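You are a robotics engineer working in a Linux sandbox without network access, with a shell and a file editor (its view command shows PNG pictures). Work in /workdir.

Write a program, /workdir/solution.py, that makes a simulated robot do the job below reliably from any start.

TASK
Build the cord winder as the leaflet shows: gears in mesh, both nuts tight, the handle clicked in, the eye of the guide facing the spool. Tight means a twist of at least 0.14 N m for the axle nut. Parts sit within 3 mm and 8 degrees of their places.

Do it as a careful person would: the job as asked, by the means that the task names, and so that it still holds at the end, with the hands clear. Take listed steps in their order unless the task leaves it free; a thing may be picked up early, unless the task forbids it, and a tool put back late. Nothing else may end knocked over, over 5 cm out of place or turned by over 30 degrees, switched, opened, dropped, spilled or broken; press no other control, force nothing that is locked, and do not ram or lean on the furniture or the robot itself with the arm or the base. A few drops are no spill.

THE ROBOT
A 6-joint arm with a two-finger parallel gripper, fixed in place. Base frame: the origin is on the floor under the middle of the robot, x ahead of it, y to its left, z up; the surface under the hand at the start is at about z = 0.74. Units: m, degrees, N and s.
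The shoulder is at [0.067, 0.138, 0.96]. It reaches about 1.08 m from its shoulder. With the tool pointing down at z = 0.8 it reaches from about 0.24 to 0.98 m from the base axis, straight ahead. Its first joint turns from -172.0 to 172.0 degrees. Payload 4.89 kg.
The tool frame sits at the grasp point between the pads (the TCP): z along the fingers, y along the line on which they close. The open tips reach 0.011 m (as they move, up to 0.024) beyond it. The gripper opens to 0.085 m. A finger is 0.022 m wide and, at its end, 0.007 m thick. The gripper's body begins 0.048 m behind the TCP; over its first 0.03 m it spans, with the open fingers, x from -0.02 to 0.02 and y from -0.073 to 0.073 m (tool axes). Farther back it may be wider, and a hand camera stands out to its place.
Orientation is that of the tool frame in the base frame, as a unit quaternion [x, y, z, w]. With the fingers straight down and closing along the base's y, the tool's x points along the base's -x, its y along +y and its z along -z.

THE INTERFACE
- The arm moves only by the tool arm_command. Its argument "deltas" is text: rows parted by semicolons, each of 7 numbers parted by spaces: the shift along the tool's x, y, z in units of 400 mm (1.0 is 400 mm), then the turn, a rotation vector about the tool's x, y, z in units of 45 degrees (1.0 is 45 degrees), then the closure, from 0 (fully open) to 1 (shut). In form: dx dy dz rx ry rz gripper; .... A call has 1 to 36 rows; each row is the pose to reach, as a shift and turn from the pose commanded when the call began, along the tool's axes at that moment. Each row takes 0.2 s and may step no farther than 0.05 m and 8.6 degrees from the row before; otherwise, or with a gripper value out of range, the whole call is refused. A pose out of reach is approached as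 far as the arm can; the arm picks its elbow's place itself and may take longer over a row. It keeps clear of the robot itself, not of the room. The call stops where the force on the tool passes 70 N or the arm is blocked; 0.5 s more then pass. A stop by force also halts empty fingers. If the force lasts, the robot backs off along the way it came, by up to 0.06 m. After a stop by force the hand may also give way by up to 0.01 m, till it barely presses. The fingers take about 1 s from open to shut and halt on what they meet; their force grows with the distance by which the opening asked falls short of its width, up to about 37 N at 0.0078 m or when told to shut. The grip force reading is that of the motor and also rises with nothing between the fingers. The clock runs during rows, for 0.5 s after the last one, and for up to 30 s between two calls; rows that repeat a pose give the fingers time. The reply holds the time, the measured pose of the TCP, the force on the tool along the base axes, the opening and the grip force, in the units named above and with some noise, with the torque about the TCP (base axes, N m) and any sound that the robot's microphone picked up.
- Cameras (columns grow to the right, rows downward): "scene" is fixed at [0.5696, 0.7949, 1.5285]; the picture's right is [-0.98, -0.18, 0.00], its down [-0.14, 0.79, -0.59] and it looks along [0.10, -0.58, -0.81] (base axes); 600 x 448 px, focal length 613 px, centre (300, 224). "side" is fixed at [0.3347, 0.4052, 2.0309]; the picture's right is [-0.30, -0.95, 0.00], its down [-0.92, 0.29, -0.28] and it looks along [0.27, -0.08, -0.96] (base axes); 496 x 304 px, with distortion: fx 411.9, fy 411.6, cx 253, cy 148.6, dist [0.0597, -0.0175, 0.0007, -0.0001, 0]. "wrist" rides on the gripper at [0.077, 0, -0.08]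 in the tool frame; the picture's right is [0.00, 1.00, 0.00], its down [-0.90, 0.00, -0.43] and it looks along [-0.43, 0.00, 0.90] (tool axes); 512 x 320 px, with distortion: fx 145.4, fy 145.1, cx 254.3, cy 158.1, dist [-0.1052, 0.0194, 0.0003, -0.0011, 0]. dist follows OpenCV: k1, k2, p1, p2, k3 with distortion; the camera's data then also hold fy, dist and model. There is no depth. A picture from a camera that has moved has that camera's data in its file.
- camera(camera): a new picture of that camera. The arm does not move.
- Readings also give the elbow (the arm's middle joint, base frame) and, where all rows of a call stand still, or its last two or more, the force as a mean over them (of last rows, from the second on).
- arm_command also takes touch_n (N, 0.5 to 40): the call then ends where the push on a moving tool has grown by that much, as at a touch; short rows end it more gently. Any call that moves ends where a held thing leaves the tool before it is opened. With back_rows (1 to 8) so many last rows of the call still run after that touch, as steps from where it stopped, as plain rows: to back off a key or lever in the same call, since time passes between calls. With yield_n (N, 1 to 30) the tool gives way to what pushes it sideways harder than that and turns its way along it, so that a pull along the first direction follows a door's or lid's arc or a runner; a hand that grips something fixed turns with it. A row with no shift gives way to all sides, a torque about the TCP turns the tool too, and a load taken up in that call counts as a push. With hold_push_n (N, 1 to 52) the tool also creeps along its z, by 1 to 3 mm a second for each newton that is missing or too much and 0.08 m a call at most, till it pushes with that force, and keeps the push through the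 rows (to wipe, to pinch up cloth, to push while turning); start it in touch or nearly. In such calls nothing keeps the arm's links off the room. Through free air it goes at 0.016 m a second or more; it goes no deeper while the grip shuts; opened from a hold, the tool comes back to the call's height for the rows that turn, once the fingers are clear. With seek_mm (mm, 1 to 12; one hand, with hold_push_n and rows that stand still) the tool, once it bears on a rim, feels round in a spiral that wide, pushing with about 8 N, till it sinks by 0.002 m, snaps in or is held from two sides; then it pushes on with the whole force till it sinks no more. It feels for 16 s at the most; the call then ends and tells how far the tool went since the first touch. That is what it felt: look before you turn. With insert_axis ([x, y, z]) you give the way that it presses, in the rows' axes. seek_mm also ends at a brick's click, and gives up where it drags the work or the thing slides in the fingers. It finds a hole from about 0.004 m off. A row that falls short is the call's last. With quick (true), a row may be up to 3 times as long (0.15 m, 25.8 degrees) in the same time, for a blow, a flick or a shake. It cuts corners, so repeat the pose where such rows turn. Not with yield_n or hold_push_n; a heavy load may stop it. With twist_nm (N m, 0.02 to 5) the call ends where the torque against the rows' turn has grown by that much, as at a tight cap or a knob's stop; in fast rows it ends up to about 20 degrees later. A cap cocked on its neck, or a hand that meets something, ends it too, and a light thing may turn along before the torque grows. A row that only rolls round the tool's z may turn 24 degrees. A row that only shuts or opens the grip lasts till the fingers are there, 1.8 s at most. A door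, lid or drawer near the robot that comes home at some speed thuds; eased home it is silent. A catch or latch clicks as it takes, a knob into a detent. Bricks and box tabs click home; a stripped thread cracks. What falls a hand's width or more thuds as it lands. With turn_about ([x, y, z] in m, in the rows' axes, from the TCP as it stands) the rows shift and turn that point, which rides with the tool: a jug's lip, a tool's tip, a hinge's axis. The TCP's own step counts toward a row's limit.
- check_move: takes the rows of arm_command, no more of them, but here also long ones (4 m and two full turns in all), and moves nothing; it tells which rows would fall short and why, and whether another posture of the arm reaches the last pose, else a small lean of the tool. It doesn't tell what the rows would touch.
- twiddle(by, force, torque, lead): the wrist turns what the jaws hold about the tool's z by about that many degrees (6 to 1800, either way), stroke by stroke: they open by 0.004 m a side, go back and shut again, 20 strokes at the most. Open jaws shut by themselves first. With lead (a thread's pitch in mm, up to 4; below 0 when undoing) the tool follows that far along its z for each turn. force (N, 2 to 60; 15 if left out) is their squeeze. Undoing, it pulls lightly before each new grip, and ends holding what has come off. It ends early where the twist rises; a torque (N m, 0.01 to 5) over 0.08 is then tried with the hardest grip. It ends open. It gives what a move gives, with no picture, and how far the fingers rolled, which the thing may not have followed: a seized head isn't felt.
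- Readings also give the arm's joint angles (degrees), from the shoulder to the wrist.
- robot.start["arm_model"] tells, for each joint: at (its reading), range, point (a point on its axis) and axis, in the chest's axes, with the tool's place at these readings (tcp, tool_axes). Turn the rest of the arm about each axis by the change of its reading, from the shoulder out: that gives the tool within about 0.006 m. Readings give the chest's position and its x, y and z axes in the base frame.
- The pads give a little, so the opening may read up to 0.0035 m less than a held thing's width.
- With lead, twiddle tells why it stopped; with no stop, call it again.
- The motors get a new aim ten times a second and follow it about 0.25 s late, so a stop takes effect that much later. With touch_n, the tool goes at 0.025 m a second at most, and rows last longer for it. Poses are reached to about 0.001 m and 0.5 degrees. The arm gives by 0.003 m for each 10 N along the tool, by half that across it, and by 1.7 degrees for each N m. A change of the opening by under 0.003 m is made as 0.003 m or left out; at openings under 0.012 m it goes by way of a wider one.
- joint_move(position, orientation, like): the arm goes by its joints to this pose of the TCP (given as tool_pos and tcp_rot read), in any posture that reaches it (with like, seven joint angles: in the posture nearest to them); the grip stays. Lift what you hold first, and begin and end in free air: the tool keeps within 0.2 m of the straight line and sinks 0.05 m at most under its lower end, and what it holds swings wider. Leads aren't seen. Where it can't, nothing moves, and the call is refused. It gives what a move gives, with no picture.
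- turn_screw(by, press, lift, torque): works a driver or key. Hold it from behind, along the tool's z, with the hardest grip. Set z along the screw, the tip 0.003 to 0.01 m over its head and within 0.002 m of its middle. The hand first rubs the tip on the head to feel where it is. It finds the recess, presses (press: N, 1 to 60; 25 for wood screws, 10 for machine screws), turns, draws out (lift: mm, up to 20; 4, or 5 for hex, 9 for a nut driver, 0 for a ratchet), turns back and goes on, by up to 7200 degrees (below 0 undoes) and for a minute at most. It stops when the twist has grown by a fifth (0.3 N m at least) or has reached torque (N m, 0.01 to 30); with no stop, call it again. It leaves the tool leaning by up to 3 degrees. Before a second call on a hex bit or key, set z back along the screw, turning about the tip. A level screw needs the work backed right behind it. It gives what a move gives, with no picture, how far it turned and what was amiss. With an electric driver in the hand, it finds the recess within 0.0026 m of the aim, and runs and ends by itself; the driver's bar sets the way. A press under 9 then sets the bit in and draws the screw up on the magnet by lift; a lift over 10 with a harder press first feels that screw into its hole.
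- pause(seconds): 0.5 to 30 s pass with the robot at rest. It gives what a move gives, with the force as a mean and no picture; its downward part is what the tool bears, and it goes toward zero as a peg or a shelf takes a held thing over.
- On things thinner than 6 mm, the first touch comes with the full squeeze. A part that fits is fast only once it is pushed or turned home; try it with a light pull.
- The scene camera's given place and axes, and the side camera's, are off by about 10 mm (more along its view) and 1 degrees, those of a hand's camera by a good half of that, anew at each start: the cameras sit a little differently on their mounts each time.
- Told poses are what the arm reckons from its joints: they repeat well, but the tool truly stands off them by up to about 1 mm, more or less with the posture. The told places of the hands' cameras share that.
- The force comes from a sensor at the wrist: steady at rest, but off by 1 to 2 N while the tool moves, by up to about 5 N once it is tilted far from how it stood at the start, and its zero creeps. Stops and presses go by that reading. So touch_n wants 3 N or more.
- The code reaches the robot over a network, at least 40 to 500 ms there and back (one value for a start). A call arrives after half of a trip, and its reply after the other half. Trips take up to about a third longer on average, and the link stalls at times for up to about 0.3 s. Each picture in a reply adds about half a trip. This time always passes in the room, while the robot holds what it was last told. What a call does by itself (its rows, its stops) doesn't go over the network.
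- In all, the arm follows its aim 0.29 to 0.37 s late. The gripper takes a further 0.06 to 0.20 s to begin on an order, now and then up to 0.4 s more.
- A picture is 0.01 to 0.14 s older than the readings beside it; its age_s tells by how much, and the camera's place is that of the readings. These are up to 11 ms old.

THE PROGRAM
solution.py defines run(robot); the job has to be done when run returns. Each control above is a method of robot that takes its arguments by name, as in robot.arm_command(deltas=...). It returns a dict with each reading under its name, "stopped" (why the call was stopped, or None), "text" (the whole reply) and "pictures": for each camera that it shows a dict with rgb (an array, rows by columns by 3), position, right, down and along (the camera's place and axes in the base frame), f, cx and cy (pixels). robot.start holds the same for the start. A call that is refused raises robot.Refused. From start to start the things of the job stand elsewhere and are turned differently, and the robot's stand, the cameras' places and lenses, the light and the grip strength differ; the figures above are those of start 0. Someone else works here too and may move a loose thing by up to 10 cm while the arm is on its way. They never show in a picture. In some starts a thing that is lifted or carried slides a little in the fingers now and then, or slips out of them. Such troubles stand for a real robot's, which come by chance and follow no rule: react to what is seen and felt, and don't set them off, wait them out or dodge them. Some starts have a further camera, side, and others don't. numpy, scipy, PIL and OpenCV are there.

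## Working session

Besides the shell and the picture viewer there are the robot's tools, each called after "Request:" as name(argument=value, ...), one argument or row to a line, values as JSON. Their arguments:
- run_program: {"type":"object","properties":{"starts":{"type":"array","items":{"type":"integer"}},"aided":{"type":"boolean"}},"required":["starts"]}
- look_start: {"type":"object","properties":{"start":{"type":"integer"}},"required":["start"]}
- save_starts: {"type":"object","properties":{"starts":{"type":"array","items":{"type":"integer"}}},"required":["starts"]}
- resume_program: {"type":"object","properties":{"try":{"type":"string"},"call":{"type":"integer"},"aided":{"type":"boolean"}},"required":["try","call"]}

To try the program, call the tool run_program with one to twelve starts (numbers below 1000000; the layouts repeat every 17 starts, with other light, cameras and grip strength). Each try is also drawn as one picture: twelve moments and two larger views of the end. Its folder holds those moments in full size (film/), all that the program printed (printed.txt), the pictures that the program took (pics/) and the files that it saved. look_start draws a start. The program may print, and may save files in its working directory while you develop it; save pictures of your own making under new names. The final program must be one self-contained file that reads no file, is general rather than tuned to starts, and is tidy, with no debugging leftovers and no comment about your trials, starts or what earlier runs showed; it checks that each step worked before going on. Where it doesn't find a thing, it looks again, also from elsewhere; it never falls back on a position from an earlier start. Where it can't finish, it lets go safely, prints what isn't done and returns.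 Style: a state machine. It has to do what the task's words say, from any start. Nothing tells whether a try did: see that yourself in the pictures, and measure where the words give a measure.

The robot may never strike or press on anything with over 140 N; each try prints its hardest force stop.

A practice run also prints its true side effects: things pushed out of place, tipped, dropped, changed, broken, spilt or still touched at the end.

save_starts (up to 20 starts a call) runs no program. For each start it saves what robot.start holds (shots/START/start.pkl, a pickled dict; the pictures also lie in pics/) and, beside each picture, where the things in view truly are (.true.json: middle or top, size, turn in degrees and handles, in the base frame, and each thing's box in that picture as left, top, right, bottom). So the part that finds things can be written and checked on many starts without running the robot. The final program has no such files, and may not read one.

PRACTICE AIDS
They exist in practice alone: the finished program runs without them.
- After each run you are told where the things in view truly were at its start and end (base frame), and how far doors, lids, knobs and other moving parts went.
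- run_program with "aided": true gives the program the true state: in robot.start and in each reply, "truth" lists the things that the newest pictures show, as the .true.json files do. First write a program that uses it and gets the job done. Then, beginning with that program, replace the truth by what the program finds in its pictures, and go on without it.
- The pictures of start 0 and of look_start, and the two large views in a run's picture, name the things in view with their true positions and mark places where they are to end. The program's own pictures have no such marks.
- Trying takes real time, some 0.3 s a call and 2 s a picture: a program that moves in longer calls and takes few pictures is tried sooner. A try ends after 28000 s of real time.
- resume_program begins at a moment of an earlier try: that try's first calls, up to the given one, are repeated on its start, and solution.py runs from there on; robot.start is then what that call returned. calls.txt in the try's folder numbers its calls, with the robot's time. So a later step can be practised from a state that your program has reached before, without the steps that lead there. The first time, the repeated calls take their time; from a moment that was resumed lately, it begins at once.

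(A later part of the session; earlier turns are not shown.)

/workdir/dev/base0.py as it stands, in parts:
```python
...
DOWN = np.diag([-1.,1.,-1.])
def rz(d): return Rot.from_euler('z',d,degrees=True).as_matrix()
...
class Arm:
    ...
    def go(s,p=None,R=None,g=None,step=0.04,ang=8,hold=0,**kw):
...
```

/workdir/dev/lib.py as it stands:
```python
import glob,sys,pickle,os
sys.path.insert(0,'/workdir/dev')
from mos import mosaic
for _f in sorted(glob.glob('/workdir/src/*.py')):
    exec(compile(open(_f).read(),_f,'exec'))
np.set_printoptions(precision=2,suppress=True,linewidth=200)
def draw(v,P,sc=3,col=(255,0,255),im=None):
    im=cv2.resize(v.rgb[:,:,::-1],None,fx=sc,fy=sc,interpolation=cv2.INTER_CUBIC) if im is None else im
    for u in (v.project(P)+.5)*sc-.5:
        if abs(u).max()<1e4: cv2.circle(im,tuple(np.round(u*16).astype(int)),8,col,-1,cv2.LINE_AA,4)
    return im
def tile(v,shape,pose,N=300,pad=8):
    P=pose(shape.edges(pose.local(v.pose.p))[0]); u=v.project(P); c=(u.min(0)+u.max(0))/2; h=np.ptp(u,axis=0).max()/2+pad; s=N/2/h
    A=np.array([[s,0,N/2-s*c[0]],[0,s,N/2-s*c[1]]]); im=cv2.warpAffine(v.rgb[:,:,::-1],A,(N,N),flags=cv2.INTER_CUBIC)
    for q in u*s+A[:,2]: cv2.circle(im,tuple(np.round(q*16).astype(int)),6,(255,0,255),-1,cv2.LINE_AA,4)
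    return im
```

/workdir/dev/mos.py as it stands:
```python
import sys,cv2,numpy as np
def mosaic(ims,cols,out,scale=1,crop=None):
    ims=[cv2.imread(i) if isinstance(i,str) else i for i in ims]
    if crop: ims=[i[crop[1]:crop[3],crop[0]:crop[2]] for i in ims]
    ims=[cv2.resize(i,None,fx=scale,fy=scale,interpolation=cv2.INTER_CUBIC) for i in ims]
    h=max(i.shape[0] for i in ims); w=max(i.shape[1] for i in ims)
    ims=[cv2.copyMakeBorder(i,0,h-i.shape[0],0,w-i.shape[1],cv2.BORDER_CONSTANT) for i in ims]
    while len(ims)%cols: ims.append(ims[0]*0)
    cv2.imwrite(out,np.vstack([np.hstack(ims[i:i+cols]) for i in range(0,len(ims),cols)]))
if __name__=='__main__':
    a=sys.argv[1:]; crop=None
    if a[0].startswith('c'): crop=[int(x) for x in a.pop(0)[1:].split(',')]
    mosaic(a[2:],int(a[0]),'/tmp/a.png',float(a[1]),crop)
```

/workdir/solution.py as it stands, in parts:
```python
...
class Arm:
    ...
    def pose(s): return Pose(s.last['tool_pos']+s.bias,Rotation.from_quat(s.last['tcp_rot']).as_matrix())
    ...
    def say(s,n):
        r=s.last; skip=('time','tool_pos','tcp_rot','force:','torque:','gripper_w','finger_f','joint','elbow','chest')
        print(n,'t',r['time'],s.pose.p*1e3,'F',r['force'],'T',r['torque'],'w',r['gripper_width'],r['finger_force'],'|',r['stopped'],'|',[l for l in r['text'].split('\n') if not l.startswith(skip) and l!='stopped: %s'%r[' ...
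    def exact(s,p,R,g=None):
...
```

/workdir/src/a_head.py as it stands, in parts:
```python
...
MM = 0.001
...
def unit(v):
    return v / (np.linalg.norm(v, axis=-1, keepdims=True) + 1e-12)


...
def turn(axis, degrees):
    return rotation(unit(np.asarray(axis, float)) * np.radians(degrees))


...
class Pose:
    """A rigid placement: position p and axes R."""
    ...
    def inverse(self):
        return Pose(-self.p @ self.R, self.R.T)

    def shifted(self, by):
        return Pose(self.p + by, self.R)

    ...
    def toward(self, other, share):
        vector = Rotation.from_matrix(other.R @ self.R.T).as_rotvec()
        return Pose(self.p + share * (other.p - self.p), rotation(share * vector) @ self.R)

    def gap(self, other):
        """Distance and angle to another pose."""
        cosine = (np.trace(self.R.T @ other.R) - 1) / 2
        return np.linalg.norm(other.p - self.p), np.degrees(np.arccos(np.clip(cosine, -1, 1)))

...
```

```bash
cd /workdir; sed 's/stopped in row \([0-9]*\): the force on the tool changed.*/TOUCH \1/' runs/005_start13/printed.txt | cut -c1-170 | head -52; cd dev; python3 -c "
from lib import *
L=pickle.load(open('../runs/005_start13/log.pkl','rb'))
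print([ (i,l[0]) for i,l in enumerate(L)])
mosaic([L[i][1]['rgb'][:,:,::-1] for i in (0,1,3,4,7,8,11,12,14,15,16,19)],4,'/tmp/a.png',2.2,(136,70,346,260))"
```

```text
not exact (np.float64(0.000923309265630979), np.float64(0.3241130095130237))
touch 0 t 16.3 [780.1 279.7 759.3] F [0.9, 0.3, 0.5] T [-0.04, 0.07, 0.0] w 0.0852 0.4 | TOUCH 25
touch 0.25 t 22.1 [779.8 280.2 766.6] F [0.1, -0.1, 0.7] T [-0.01, -0.01, 0.01] w 0.0644 0.2 | TOUCH 17
touch 0.5 t 26.9 [779.8 280.2 770.6] F [0.5, 0.1, 0.4] T [0.0, 0.06, 0.0] w 0.0424 0.0 | TOUCH 13
touch 0.75 t 31.5 [780.4 279.7 772.6] F [0.8, 0.1, 0.5] T [-0.01, 0.09, 0.0] w 0.0212 0.1 | TOUCH 12
touch 1 t 36.1 [780.1 280.1 772.5] F [0.4, 0.1, 0.1] T [-0.01, 0.05, 0.0] w 0.0 26.8 | TOUCH 11
not exact (np.float64(0.0006292853089021557), np.float64(0.16205682886254774))
not exact (np.float64(0.0008024961059096051), np.float64(0.16205682886254774))
   truth large gear [0.784, 0.512, 0.763] 102.0 0 [0.749, 0.777]
grip t 52.8 [784.  511.5 785.2] F [-0.2, 0.1, 0.2] T [-0.02, -0.01, 0.02] w 0.0231 36.7 | None | ['mean force: [0.28, 0.38, 0.17]']
   truth large gear [0.784, 0.512, 0.763] 102.0 0 [0.749, 0.777]
not exact (np.float64(0.0003130495168499503), np.float64(0.48569571856077515))
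   truth large gear [0.697, 0.298, 0.826] 90.0 1 [0.811, 0.841]
insert t 67.7 [696.9 297.5 801.1] F [0.7, 0.0, 0.6] T [-0.06, 0.1, 0.02] w 0.0231 37.3 | TOUCH 27
   truth large gear [0.697, 0.298, 0.779] 90.0 0 [0.765, 0.793]
open t 69.7 [696.9 297.5 801.2] F [0.5, 0.4, 0.4] T [-0.05, 0.08, 0.01] w 0.0516 0.1 | None | ['mean force: [0.41, 0.25, 0.31]']
   truth large gear [0.697, 0.298, 0.779] 91.0 0 [0.765, 0.793]
not exact (np.float64(0.0006497691897897357), np.float64(0.16205682886254774))
not exact (np.float64(0.001039326705131752), np.float64(0.3623691192574747))
grip t 84.8 [657.6  82.2 810. ] F [0.8, 0.5, 0.2] T [-0.06, 0.13, 0.01] w 0.0179 36.9 | None | ['mean force: [0.71, 0.36, 0.17]']
   truth small gear [0.658, 0.083, 0.78] 95.0 0 [0.749, 0.811]
not exact (np.float64(0.0006615889962809266), np.float64(0.3049229342335039))
   truth small gear [0.696, 0.221, 0.878] 91.0 0 [0.846, 0.909]
insert t 100.1 [697.  220.9 825.6] F [0.5, -0.2, 0.7] T [0.03, 0.02, 0.01] w 0.0179 36.7 | TOUCH 30
   truth small gear [0.697, 0.221, 0.796] 91.0 0 [0.765, 0.827]
open t 101.8 [696.9 220.9 825.6] F [0.5, -0.2, 0.1] T [0.03, 0.07, 0.01] w 0.0428 0.1 | None | ['mean force: [0.37, -0.12, 0.31]']
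   truth large gear [0.697, 0.298, 0.779] 90.0 0 [0.765, 0.793]
   truth small gear [0.697, 0.221, 0.796] 91.0 0 [0.765, 0.827]
not exact (np.float64(0.000508428952755471), np.float64(0.42876035241625615))
not exact (np.float64(0.0010892658077806111), np.float64(0.28069028705868665))
grip t 117.5 [682.4 -11.3 800.2] F [0.1, 0.4, 0.4] T [-0.05, 0.0, 0.01] w 0.0528 35.7 | None | ['mean force: [0.16, 0.33, 0.31]']
   truth cord spool [0.683, -0.011, 0.773] -161.0 0 [0.749, 0.797]
not exact (np.float64(0.000501697119784456), np.float64(0.19847820386765624))
   truth cord spool [0.698, 0.221, 0.87] -161.0 0 [0.846, 0.894]
insert t 132.4 [697.1 220.4 826.3] F [0.5, 0.3, 0.6] T [-0.07, 0.07, 0.02] w 0.0528 36.0 | TOUCH 26
   truth cord spool [0.697, 0.221, 0.799] -161.0 0 [0.775, 0.823]
open t 134.0 [697.  220.4 826.3] F [0.3, 0.2, -0.2] T [-0.02, 0.05, 0.02] w 0.0852 0.0 | None | ['mean force: [0.44, 0.38, -0.05]']
   truth cord spool [0.697, 0.221, 0.799] -161.0 0 [0.775, 0.823]
not exact (np.float64(0.0006844705983458932), np.float64(0.42876035241625615))
not exact (np.float64(0.0007406078584514282), np.float64(0.11459152083185899))
grip t 150.3 [789.1 149.2 774.4] F [0.6, 0.2, -0.2] T [0.01, 0.09, 0.02] w 0.026 36.5 | None | ['mean force: [0.41, -0.06, -0.28]']
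   truth axle nut [0.77, 0.419, 0.755] 8.0 0 [0.749, 0.761]
   truth axle nut [0.789, 0.15, 0.755] -180.0 0 [0.749, 0.761]
not exact (np.float64(0.00037947331922024563), np.float64(0.11459152083185899))
   truth axle nut [0.77, 0.419, 0.755] 8.0 0 [0.749, 0.761]
   truth axle nut [0.697, 0.298, 0.816] -180.0 0 [0.81, 0.822]
insert t 162.4 [696.7 297.5 825.2] F [0.1, 0.0, 0.0] T [0.02, 0.04, 0.03] w 0.026 37.2 | TOUCH 13
   truth axle nut [0.77, 0.419, 0.755] 8.0 0 [0.749, 0.761]
   truth axle nut [0.697, 0.298, 0.806] -180.0 0 [0.8, 0.812]
twiddle 226 t 228.1 [696.5 297.7 823.7] F [0.4, 0.0, -0.1] T [0.0, 0.06, 0.0] w 0.0387 0.0 | None | ['mean force: [0.32, 0.19, -0.09]', 'fingers rolled: 1040.0', 'strokes
   truth axle nut [0.77, 0.419, 0.755] 8.0 0 [0.749, 0.761]
   truth axle nut [0.697, 0.298, 0.803] -139.0 0 [0.797, 0.809]
[(0, 'fingers'), (1, 'large'), (2, 'large'), (3, 'large'), (4, 'large'), (5, 'large'), (6, 'small'), (7, 'small'), (8, 'small'), (9, 'gear'), (10, 'spool'), (11, 'spool'), (12, 'spool'), (13, 'spool'), (14, 'nut'), (15, 'nut'), (16, 'nut'), (17, 'nut'), (18, 'nut'), (19, 'nut')]
```

View /tmp/a.png

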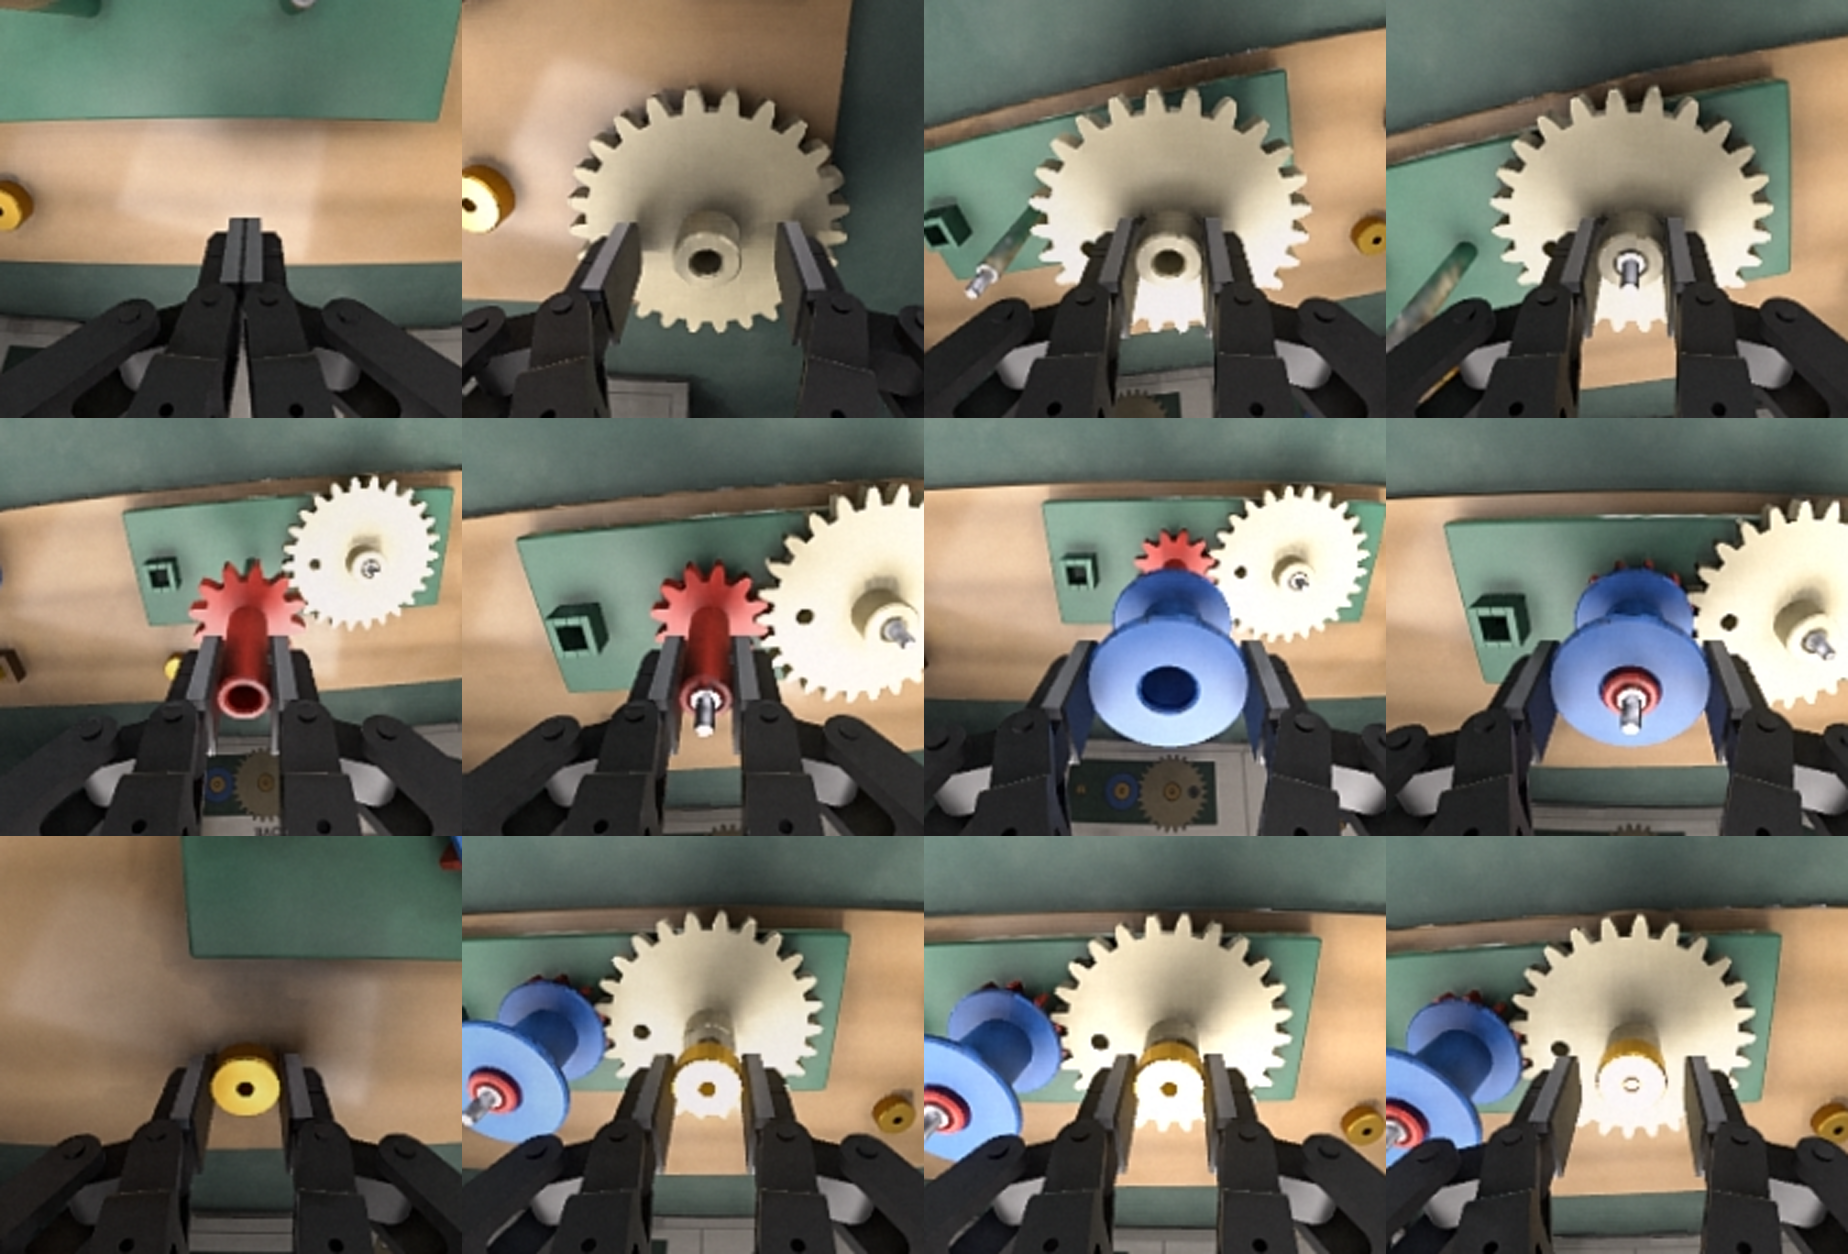

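```bash
cd /workdir && cat dev/base0.py > solution.py; cat >> solution.py <<'EOF'
np.set_printoptions(precision=2,suppress=True,linewidth=200)
def run(robot):
    a=Arm(robot); t0=time.time()
    def rep(n):
        r=a.last; print(n,(np.array(r['tool_pos'])-a.p)*1e3,Rot.from_matrix(Rot.from_quat(r['tcp_rot']).as_matrix()@a.R.T).as_rotvec(degrees=True),r['time'])
    p=np.array([.65,.25,.9])
    a.go(p,DOWN); rep('arrive')
    a.last=robot.pause(seconds=.5); rep('pause')
    for i in range(2): a.go(p); rep('same')
    for d in (.2,.4,.6,.4,.2,2,4,2): a.go(p+[d*1e-3,0,0]); rep('x%.1f'%d)
    for d in (.3,.6,.3): a.go(p+[.002,d*1e-3,0]); rep('y%.1f'%d)
    for d in (3,6,9,30,0,30): a.go(p+[0,0,-d*1e-3]); rep('z%.1f'%d)
    a.go(p+[0,0,-.04],step=.002,touch_n=5); rep('touch')
    a.go(R=rz(-150)@DOWN,ang=23); rep('roll'); print(a.last["joints allow a turn about the tool's z of"])
    a.go(R=DOWN,ang=25,quick=True); rep('quick')
    try: a.go(R=rz(-150)@DOWN,ang=51,quick=True); rep('quick')
    except robot.Refused as e: print(e)
    print(time.ctime(t0),time.ctime())
EOF
```

```text
(no output)
```

Request:
run_program(
  starts=[0,1,2,3],
  aided=true,
)

```text
start 0: the program ran to its end; ended at 32 s after 25 calls; force stops 0; side effects: none; picture: runs/006_start0/film.png
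truly, at the start (base frame, m): large gear middle [0.738, 0.507, 0.763], turned 1.0 degrees; small gear middle [0.756, 0.281, 0.78], turned 14.0 degrees; cord spool middle [0.756, 0.205, 0.773], turned 84.0 degrees; cord guide middle [0.727, -0.02, 0.781], turned 0.0 degrees; axle nut middle [0.735, 0.355, 0.755], turned 134.0 degrees; axle nut middle [0.701, 0.087, 0.755], turned 119.0 degrees; crank handle middle [0.71, 0.398, 0.757], turned -142.0 degrees; winder base middle [0.647, 0.25, 0.794], turned -90.0 degrees; winder board middle [0.687, 0.25, 0.751], turned -90.0 degrees
truly, at the end (base frame, m): large gear middle [0.738, 0.507, 0.763], turned 1.0 degrees; small gear middle [0.756, 0.281, 0.78], turned 14.0 degrees; cord spool middle [0.756, 0.205, 0.773], turned 84.0 degrees; cord guide middle [0.727, -0.02, 0.781], turned 0.0 degrees; axle nut middle [0.735, 0.355, 0.755], turned 134.0 degrees; axle nut middle [0.701, 0.087, 0.755], turned 119.0 degrees; crank handle middle [0.71, 0.398, 0.757], turned -142.0 degrees; winder base middle [0.647, 0.25, 0.794], turned -90.0 degrees; winder board middle [0.687, 0.25, 0.751], turned -90.0 degrees; winder leaflet middle [0.956, 0.307, 0.873], turned -103.0 degrees
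arrive [0.3 0.4 0.4] [-0.11  0.11 -0.11] 2.0
pause [0.5 0.4 0.1] [0. 0. 0.] 3.3
same [0.5 0.4 0.1] [0. 0. 0.] 4.4
same [0.5 0.4 0.1] [0. 0. 0.] 5.6
x0.2 [0.3 0.4 0.1] [0. 0. 0.] 6.7
x0.4 [0.1 0.4 0.1] [0. 0. 0.] 7.9
x0.6 [-0.1  0.4  0.1] [0. 0. 0.] 9.1
x0.4 [0.1 0.4 0.1] [0. 0. 0.] 10.2
x0.2 [0.4 0.4 0.1] [0. 0. 0.] 11.3
x2.0 [ 0.2 -0.1  0.2] [ 0.    0.   -0.11] 12.5
x4.0 [ 0.4 -0.7  0.3] [0. 0. 0.] 13.6
x2.0 [ 0.4 -0.1  0.4] [ 0.   -0.11  0.  ] 14.8
y0.3 [ 0.4 -0.4  0.3] [0. 0. 0.] 15.9
y0.6 [ 0.4 -0.7  0.3] [0. 0. 0.] 17.1
y0.3 [ 0.4 -0.4  0.3] [0. 0. 0.] 18.2
z3.0 [ 0.4 -0.4  0.2] [ 0.    0.   -0.11] 19.4
z6.0 [ 0.3 -0.5  0.4] [0. 0. 0.] 20.5
z9.0 [ 0.4 -0.5  0.2] [0. 0. 0.] 21.7
z30.0 [ 0.1 -0.5  0.5] [0. 0. 0.] 22.8
z0.0 [ 0.3 -0.4  0.3] [ 0.   -0.11 -0.11] 23.9
z30.0 [ 0.1 -0.4  0.4] [0. 0. 0.] 25.1
touch [ 0.1 -0.2 -0.2] [ 0.    0.   -0.11] 27.2
roll [ 0.2 -0.1 -0.1] [ 0.11  0.03 -0.09] 29.8
[10.0, -330.0]
quick [-0.1  0.  -0.2] [-0.   -0.11 -0.  ] 32.0
row 1 steps farther than a row can; nothing moved
Thu Dec 31 13:50:22 2026 Thu Dec 31 13:50:44 2026

start 1: the program ran to its end; ended at 29 s after 25 calls; force stops 0; side effects: none; picture: runs/006_start1/film.png
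truly, at the start (base frame, m): large gear middle [0.783, 0.507, 0.763], turned -75.0 degrees; small gear middle [0.813, 0.252, 0.78], turned -106.0 degrees; cord spool middle [0.737, 0.11, 0.773], turned 60.0 degrees; cord guide middle [0.777, 0.03, 0.781], turned 0.0 degrees; axle nut middle [0.635, 0.523, 0.752], turned -163.0 degrees; axle nut middle [0.65, -0.02, 0.751], turned -86.0 degrees; crank handle middle [0.596, 0.592, 0.749], turned -12.0 degrees
truly, at the end (base frame, m): large gear middle [0.783, 0.507, 0.763], turned -75.0 degrees; small gear middle [0.813, 0.252, 0.78], turned -106.0 degrees; cord spool middle [0.737, 0.11, 0.773], turned 60.0 degrees; cord guide middle [0.777, 0.03, 0.781], turned 0.0 degrees; axle nut middle [0.635, 0.523, 0.752], turned -163.0 degrees; axle nut middle [0.65, -0.02, 0.751], turned -86.0 degrees; crank handle middle [0.596, 0.592, 0.749], turned -12.0 degrees; winder base middle [0.697, 0.3, 0.794], turned -90.0 degrees; winder board middle [0.737, 0.3, 0.751], turned -90.0 degrees; winder leaflet middle [0.985, 0.193, 0.873], turned -90.0 degrees; folded yellow t-shirt middle [0.793, -0.167, 0.771], turned -89.0 degrees
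arrive [ 0.1 -0.8  0. ] [0.11 0.23 0.11] 2.9
pause [-0.2 -0.8  0.3] [0.11 0.   0.11] 4.0
same [-0.2 -0.8  0.3] [0.11 0.   0.11] 5.0
same [-0.2 -0.8  0.3] [0.11 0.   0.11] 6.0
x0.2 [-0.4 -0.8  0.3] [0.11 0.   0.11] 7.0
x0.4 [ 0.3 -0.1  0.3] [0.11 0.   0.11] 8.0
x0.6 [-0.  -0.1  0.3] [0.11 0.   0.11] 9.0
x0.4 [ 0.2 -0.1  0.3] [0.11 0.   0.11] 10.0
x0.2 [ 0.4 -0.2  0.3] [0.11 0.   0.11] 11.0
x2.0 [ 0.1 -1.1  0. ] [0.11 0.   0.11] 12.0
x4.0 [ 0.  -0.2  0.2] [0.11 0.   0.11] 12.9
x2.0 [ 0.3 -0.7  0.3] [0.11 0.   0.11] 13.9
y0.3 [ 0.3 -1.   0.1] [0.11 0.   0.11] 14.9
y0.6 [-0.2 -0.2  0.3] [0.11 0.   0.11] 15.9
y0.3 [-0.2  0.   0.2] [0.11 0.   0.11] 16.9
z3.0 [ 0.  -0.6  0.2] [0.11 0.   0.11] 17.9
z6.0 [ 0.  -0.3  0. ] [0.11 0.   0.11] 18.9
z9.0 [ 0.  -0.4  0.7] [0.11 0.   0.11] 19.9
z30.0 [-0.3 -0.4  0.6] [0.11 0.   0.11] 20.9
z0.0 [-0.1 -0.4  1. ] [0.11 0.   0.11] 21.8
z30.0 [ 0.1 -0.3  0.7] [0.11 0.11 0.11] 22.8
touch [ 0.2 -0.3  0.7] [0.11 0.   0.11] 24.8
roll [ 0.4 -0.2  0.8] [ 0.08  0.14 -0.2 ] 27.0
[10.0, -330.0]
quick [ 0.1 -0.1  0.8] [ 0.11 -0.11  0.23] 28.9
row 1 steps farther than a row can; nothing moved
Thu Dec 31 13:50:24 2026 Thu Dec 31 13:50:44 2026

start 2: the program ran to its end; ended at 26 s after 25 calls; force stops 0; side effects: none; picture: runs/006_start2/film.png
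truly, at the start (base frame, m): large gear middle [0.782, 0.466, 0.763], turned 84.0 degrees; small gear middle [0.647, 0.043, 0.78], turned -4.0 degrees; cord spool middle [0.811, 0.094, 0.773], turned 101.0 degrees; cord guide middle [0.777, -0.07, 0.781], turned 0.0 degrees; axle nut middle [0.667, 0.375, 0.755], turned -90.0 degrees; axle nut middle [0.829, -0.063, 0.755], turned 149.0 degrees; crank handle middle [0.65, 0.427, 0.757], turned 171.0 degrees; winder base middle [0.697, 0.2, 0.794], turned -90.0 degrees
truly, at the end (base frame, m): large gear middle [0.782, 0.466, 0.763], turned 84.0 degrees; small gear middle [0.647, 0.043, 0.78], turned -4.0 degrees; cord spool middle [0.811, 0.094, 0.773], turned 101.0 degrees; cord guide middle [0.777, -0.07, 0.781], turned 0.0 degrees; axle nut middle [0.667, 0.375, 0.755], turned -90.0 degrees; axle nut middle [0.829, -0.063, 0.755], turned 149.0 degrees; crank handle middle [0.65, 0.427, 0.757], turned 171.0 degrees; winder base middle [0.697, 0.2, 0.794], turned -90.0 degrees; winder board middle [0.737, 0.2, 0.751], turned -90.0 degrees; winder leaflet middle [0.999, 0.184, 0.873], turned -86.0 degrees
arrive [ 0.6 -0.1  0. ] [0.   0.11 0.  ] 2.4
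pause [0.3 0.1 0.1] [0.   0.11 0.  ] 3.5
same [0.3 0.1 0.1] [0.   0.11 0.  ] 4.3
same [0.3 0.1 0.1] [0.   0.11 0.  ] 5.2
x0.2 [0.1 0.1 0.1] [0.   0.11 0.  ] 6.1
x0.4 [-0.1  0.1  0.1] [0.   0.11 0.  ] 6.9
x0.6 [-0.3  0.1  0.1] [0.   0.11 0.  ] 7.8
x0.4 [-0.1  0.1  0.1] [0.   0.11 0.  ] 8.7
x0.2 [0.1 0.1 0.1] [0.   0.11 0.  ] 9.5
x2.0 [0.5 0.6 0.1] [0.   0.11 0.11] 10.4
x4.0 [-0.8  0.3  0.3] [0.   0.11 0.  ] 11.2
x2.0 [0.5 0.6 0.3] [0. 0. 0.] 12.1
y0.3 [0.5 0.3 0.1] [0.   0.11 0.  ] 13.0
y0.6 [0.5 0.  0.2] [0.   0.11 0.  ] 13.8
y0.3 [0.5 0.3 0.2] [0.   0.11 0.  ] 14.7
z3.0 [-0.1  0.3  0.2] [0.   0.11 0.11] 15.6
z6.0 [-0.2  0.3 -0.1] [0.   0.11 0.11] 16.4
z9.0 [0.  0.3 0. ] [0.   0.11 0.  ] 17.3
z30.0 [0.1 0.3 0.1] [0.   0.11 0.11] 18.1
z0.0 [0.1 0.  0.7] [ 0.11  0.   -0.  ] 19.0
z30.0 [0.1 0.3 0.3] [0.   0.11 0.11] 19.9
touch [0.1 0.3 0.7] [0.   0.11 0.  ] 21.7
roll [0.1 0.4 0.6] [ 0.11  0.03 -0.09] 23.8
[10.0, -330.0]
quick [0.  0.5 0.7] [-0.   -0.    0.34] 25.7
row 1 steps farther than a row can; nothing moved
Thu Dec 31 13:50:24 2026 Thu Dec 31 13:50:41 2026

start 3: the program ran to its end; ended at 27 s after 25 calls; force stops 0; side effects: none; picture: runs/006_start3/film.png
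truly, at the start (base frame, m): large gear middle [0.778, 0.555, 0.763], turned 10.0 degrees; small gear middle [0.654, 0.13, 0.78], turned -153.0 degrees; cord spool middle [0.794, 0.257, 0.773], turned -164.0 degrees; cord guide middle [0.777, 0.03, 0.781], turned 0.0 degrees; axle nut middle [0.82, 0.366, 0.755], turned 59.0 degrees; axle nut middle [0.704, 0.013, 0.755], turned -56.0 degrees; crank handle middle [0.611, 0.583, 0.749], turned 165.0 degrees; folded yellow t-shirt middle [0.793, -0.167, 0.771], turned -89.0 degrees; folded yellow t-shirt middle [0.804, -0.174, 0.75], turned -91.0 degrees
truly, at the end (base frame, m): large gear middle [0.778, 0.555, 0.763], turned 10.0 degrees; small gear middle [0.654, 0.13, 0.78], turned -153.0 degrees; cord spool middle [0.794, 0.257, 0.773], turned -164.0 degrees; cord guide middle [0.777, 0.03, 0.781], turned 0.0 degrees; axle nut middle [0.82, 0.366, 0.755], turned 59.0 degrees; axle nut middle [0.704, 0.013, 0.755], turned -56.0 degrees; crank handle middle [0.611, 0.583, 0.749], turned 165.0 degrees; winder base middle [0.697, 0.3, 0.794], turned -90.0 degrees; winder board middle [0.737, 0.3, 0.751], turned -90.0 degrees; winder leaflet middle [1.002, 0.318, 0.873], turned -96.0 degrees
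arrive [ 0.4  0.4 -0.6] [-0.11  0.11  0.  ] 2.5
pause [ 0.3  0.1 -0.1] [0. 0. 0.] 3.6
same [ 0.3  0.1 -0.1] [0. 0. 0.] 4.5
same [ 0.3  0.1 -0.1] [0. 0. 0.] 5.4
x0.2 [ 0.1  0.1 -0.1] [0. 0. 0.] 6.3
x0.4 [-0.1  0.1 -0.1] [0. 0. 0.] 7.2
x0.6 [-0.3  0.1 -0.1] [0. 0. 0.] 8.1
x0.4 [-0.1  0.1 -0.1] [0. 0. 0.] 9.1
x0.2 [ 0.1  0.1 -0.1] [0. 0. 0.] 10.0
x2.0 [-0.2 -0.2 -0.2] [0. 0. 0.] 10.9
x4.0 [-0.3 -0.2 -0.3] [0. 0. 0.] 11.8
x2.0 [ 0.3  0.1 -0.1] [0. 0. 0.] 12.7
y0.3 [ 0.3 -0.2 -0.2] [0. 0. 0.] 13.6
y0.6 [ 0.3 -0.5 -0.2] [0. 0. 0.] 14.5
y0.3 [ 0.3 -0.2 -0.2] [0. 0. 0.] 15.4
z3.0 [ 0.1 -0.1 -0.4] [0. 0. 0.] 16.4
z6.0 [-0.1 -0.3  0.2] [0. 0. 0.] 17.3
z9.0 [ 0.1 -0.1 -0.2] [0. 0. 0.] 18.2
z30.0 [ 0.1 -0.2 -0.1] [0. 0. 0.] 19.1
z0.0 [ 0.2 -0.1  0.5] [0. 0. 0.] 20.0
z30.0 [ 0.1 -0.2 -0.3] [0.   0.11 0.  ] 20.9
touch [ 0.1  0.2 -0.1] [0. 0. 0.] 22.8
roll [0.2 0.3 0. ] [-0.03  0.11 -0.2 ] 24.9
[10.0, -330.0]
quick [0.  0.3 0. ] [0.   0.   0.23] 26.9
row 1 steps farther than a row can; nothing moved
Thu Dec 31 13:50:24 2026 Thu Dec 31 13:50:42 2026
```

```bash
cd /workdir && cat > dev/base1.py <<'EOF'
import pickle,time
np.set_printoptions(precision=1,suppress=True,linewidth=200)
class Arm:
    def __init__(s, robot):
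        s.r=robot; s.last=robot.start; s.g=0.; s.log=[]
        if 'tool_pos' not in s.last: s.last=robot.pause(seconds=.5)
        s.pose=s.meas
    @property
    def meas(s): return Pose(s.last['tool_pos'],Rotation.from_quat(s.last['tcp_rot']).as_matrix())
    def send(s, poses, **kw):
        out=[]; inv=s.pose.inverse()
        for p,g in poses:
            d=inv@p; v=Rotation.from_matrix(d.R).as_rotvec(degrees=True)/45
            out.append(' '.join('%.6f'%x for x in (*(d.p/.4),*v,g)))
        s.last=s.r.arm_command(deltas='; '.join(out),**kw)
        if 'hold_push_n' in kw or (s.last['stopped'] and 'touch_n' not in kw): s.pose=s.meas
        elif s.last['stopped']:
            u=unit(poses[-1][0].p-s.pose.p); s.pose=s.pose.shifted(u*(u@(s.meas.p-s.pose.p)))
        else: s.pose=poses[-1][0].toward(s.meas,.2)
    def go(s,p=None,R=None,g=None,step=0.045,ang=8.4,hold=0,say=None,**kw):
        a=s.pose; b=Pose(a.p if p is None else p,a.R if R is None else R); s.g=g=s.g if g is None else g
        d,t=a.gap(b); n=max(1,int(np.ceil(max(d/step,t/ang))))
        poses=[(a.toward(b,i/n),g) for i in range(1,n+1)]; poses+=[poses[-1]]*hold
        while poses:
            ch,poses=poses[:36],poses[36:]
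            s.send(ch,**kw)
            if s.last['stopped']: break
        if say or s.last['stopped'] or 'sound' in s.last['text']: s.say(say)
        return s.last
    def roll(s,deg,dz=0,rate=23.5,say=None,**kw):
        n=int(np.ceil(abs(deg)/rate))
        s.last=s.r.arm_command(deltas='; '.join('0 0 %.6f 0 0 %.6f %.3f'%(dz/.4*i/n,deg/45*i/n,s.g) for i in range(1,n+1)),**kw)
        s.pose=s.meas if s.last['stopped'] else s.pose@Pose([0,0,dz],turn(Z,deg))
        if say or s.last['stopped']: s.say(say)
    def say(s,n):
        r=s.last; skip=('time','tool_pos','tcp_rot','force:','torque:','gripper_w','finger_f','joint','elbow','chest','stopped','mean f')
        print(n,'t',r['time'],s.meas.p*1e3,'F',r['force'],'Tz',r['torque'][2],'w',r['gripper_width'],r['finger_force'],'|','TOUCH' if 'changed by as' in str(r['stopped']) else r['stopped'],'|',[l for l in r['text'].split('\n') if not l.startswith(skip)])
    def over(s,p,R,g=None,h=.88):
        c=s.pose.p
        if c[2]<h-.005: s.go([c[0],c[1],h])
        s.go([p[0],p[1],h],R,g)
        if abs(p[2]-h)>1e-4: s.go(p,R)
    def shot(s,n,cam='wrist',tell=None):
        r=s.r.camera(camera=cam); s.log.append((n,r['pictures'][cam],dict(s.last),r.get('truth'))); pickle.dump(s.log,open('log.pkl','wb'))
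        s.truth=r.get('truth',[])
        c=[t for t in s.truth if tell and tell in t['name']]
        if c:
            t=min(c,key=lambda t:np.linalg.norm(t['centre']-s.pose.p)); print('   ',n,t['centre'],t['yaw'],t['tilt'],'rel',(t['centre']-s.meas.p)*1e3); return np.array(t['centre'])
def yaw(d): return turn(Z,d)@DOWN
def collect(a,robot):
    tr=robot.start['truth']; B=np.array([t for t in tr if 'guide' in t['name']][0]['centre'])+[-0.08,0.27,0]; B[2]=.763
    a.go([.6,.14,1.06],turn(Y,-25)@DOWN); a.shot('overview')
    for dy in (.22,-.22,0):
        a.go(B+[.13,dy,.15],turn(Y,-15)@DOWN); a.shot('survey')
    for y in (90,0,-90):
        a.go(B+turn(Z,y)@[.077,0,.11],yaw(y)); a.shot('cal')
    a.shot('scene','scene')
    for t in sorted(a.log[0][3],key=lambda t:-t['centre'][1]):
        if t['name'].split()[-1] not in ('gear','spool','guide','nut','handle'): continue
        c=np.array(t['centre']); z=t['foot_top_z'][1]+.035
        for o in tr:
            if 'winder' not in o['name'] and np.linalg.norm((o['centre']-c)[:2])<.09: z=max(z,o['foot_top_z'][1]+.025)
        if min(np.linalg.norm((B+[0,d,0]-c)[:2]) for d in (-.028,.048))<.09: z=.862
        if c[0]-B[0]>.135: z=max(z,.85)
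        a.over([c[0],c[1],z],yaw(-35),h=.87); a.shot('close '+t['name']); a.roll(-70); a.shot('close '+t['name'])
    return B
EOF
cat src/a_head.py dev/base1.py > solution.py; cat >> solution.py <<'EOF'
import sys
def run(robot):
    sys.stdout=open('out.txt','w',buffering=1)
    a=Arm(robot); B=collect(a,robot)
    rng=np.random.default_rng(int(robot.start['tool_pos'][0]*1e4)); off=turn(Z,rng.uniform(0,360))@X*rng.choice([0,.8,1.3,2,3])*MM; print('off',off*1e3)
    G=B+[.08,-.27,0]; a.over([G[0],G[1],.85],yaw(90),.6); c=a.shot('pre',tell='guide'); a.go([c[0],c[1],.797]); a.go(g=1,say='grip'); a.shot('held',tell='guide')
    a.go([c[0],c[1],.85]); a.shot('held',tell='guide')
    S=B+[0,-.092,0]+off; a.over([S[0],S[1],.835],yaw(0)); a.shot('held',tell='guide')
    a.go([S[0],S[1],.805],step=.003,touch_n=5,say='insert')
    if a.pose.p[2]>.825: a.go(hold=2,hold_push_n=10,seek_mm=4,say='seek')
    a.shot('in',tell='guide')
    a.go(hold=8,hold_push_n=25,say='push'); a.shot('in',tell='guide'); a.go(g=.7); a.go(a.pose.p+[0,0,.06]); a.shot('done',tell='guide'); a.shot('scene','scene')
    N=[t for t in a.log[0][3] if 'nut' in t['name'] and t['tilt']==0 and all(np.linalg.norm(np.subtract(o['centre'],t['centre'])[:2])>.055 for o in a.log[0][3] if o is not t and 'winder' not in o['name'])]
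    if not N: return
    c=N[0]['centre']; a.over([c[0],c[1],.83],yaw(0),.55); c=a.shot('pre',tell='nut'); a.go([c[0],c[1],.83]); a.go([c[0],c[1],.7745]); a.go(g=1,say='grip')
    a.go([c[0],c[1],.85]); a.shot('held',tell='nut')
    S=B+[0,.048,0]+off; a.over([S[0],S[1],.836],yaw(140)); a.shot('held',tell='nut')
    a.go([S[0],S[1],.82],step=.002,touch_n=5,say='insert')
    if a.pose.p[2]>.828: a.go(hold=2,hold_push_n=6,seek_mm=4,say='seek')
    a.shot('in',tell='nut'); z=a.pose.p[2]
    if a.last['gripper_width']<.02: return
    for i in range(7):
        a.roll(280,twist_nm=.12,say='stroke')
        if a.last['stopped']: break
        a.go(g=.58); a.roll(-280); a.go([*a.pose.p[:2],z-(i+1)*.00078],g=.7,hold=1)
    a.shot('run',tell='nut')
    for tq in (.2,rng.choice([.3,.4,.6,1.0])):
        a.last=robot.twiddle(by=720,lead=1.0,torque=float(tq)); a.say('twiddle %s'%tq); a.pose=a.meas; a.shot('tight',tell='nut')
EOF
```

```text
(no output)
```

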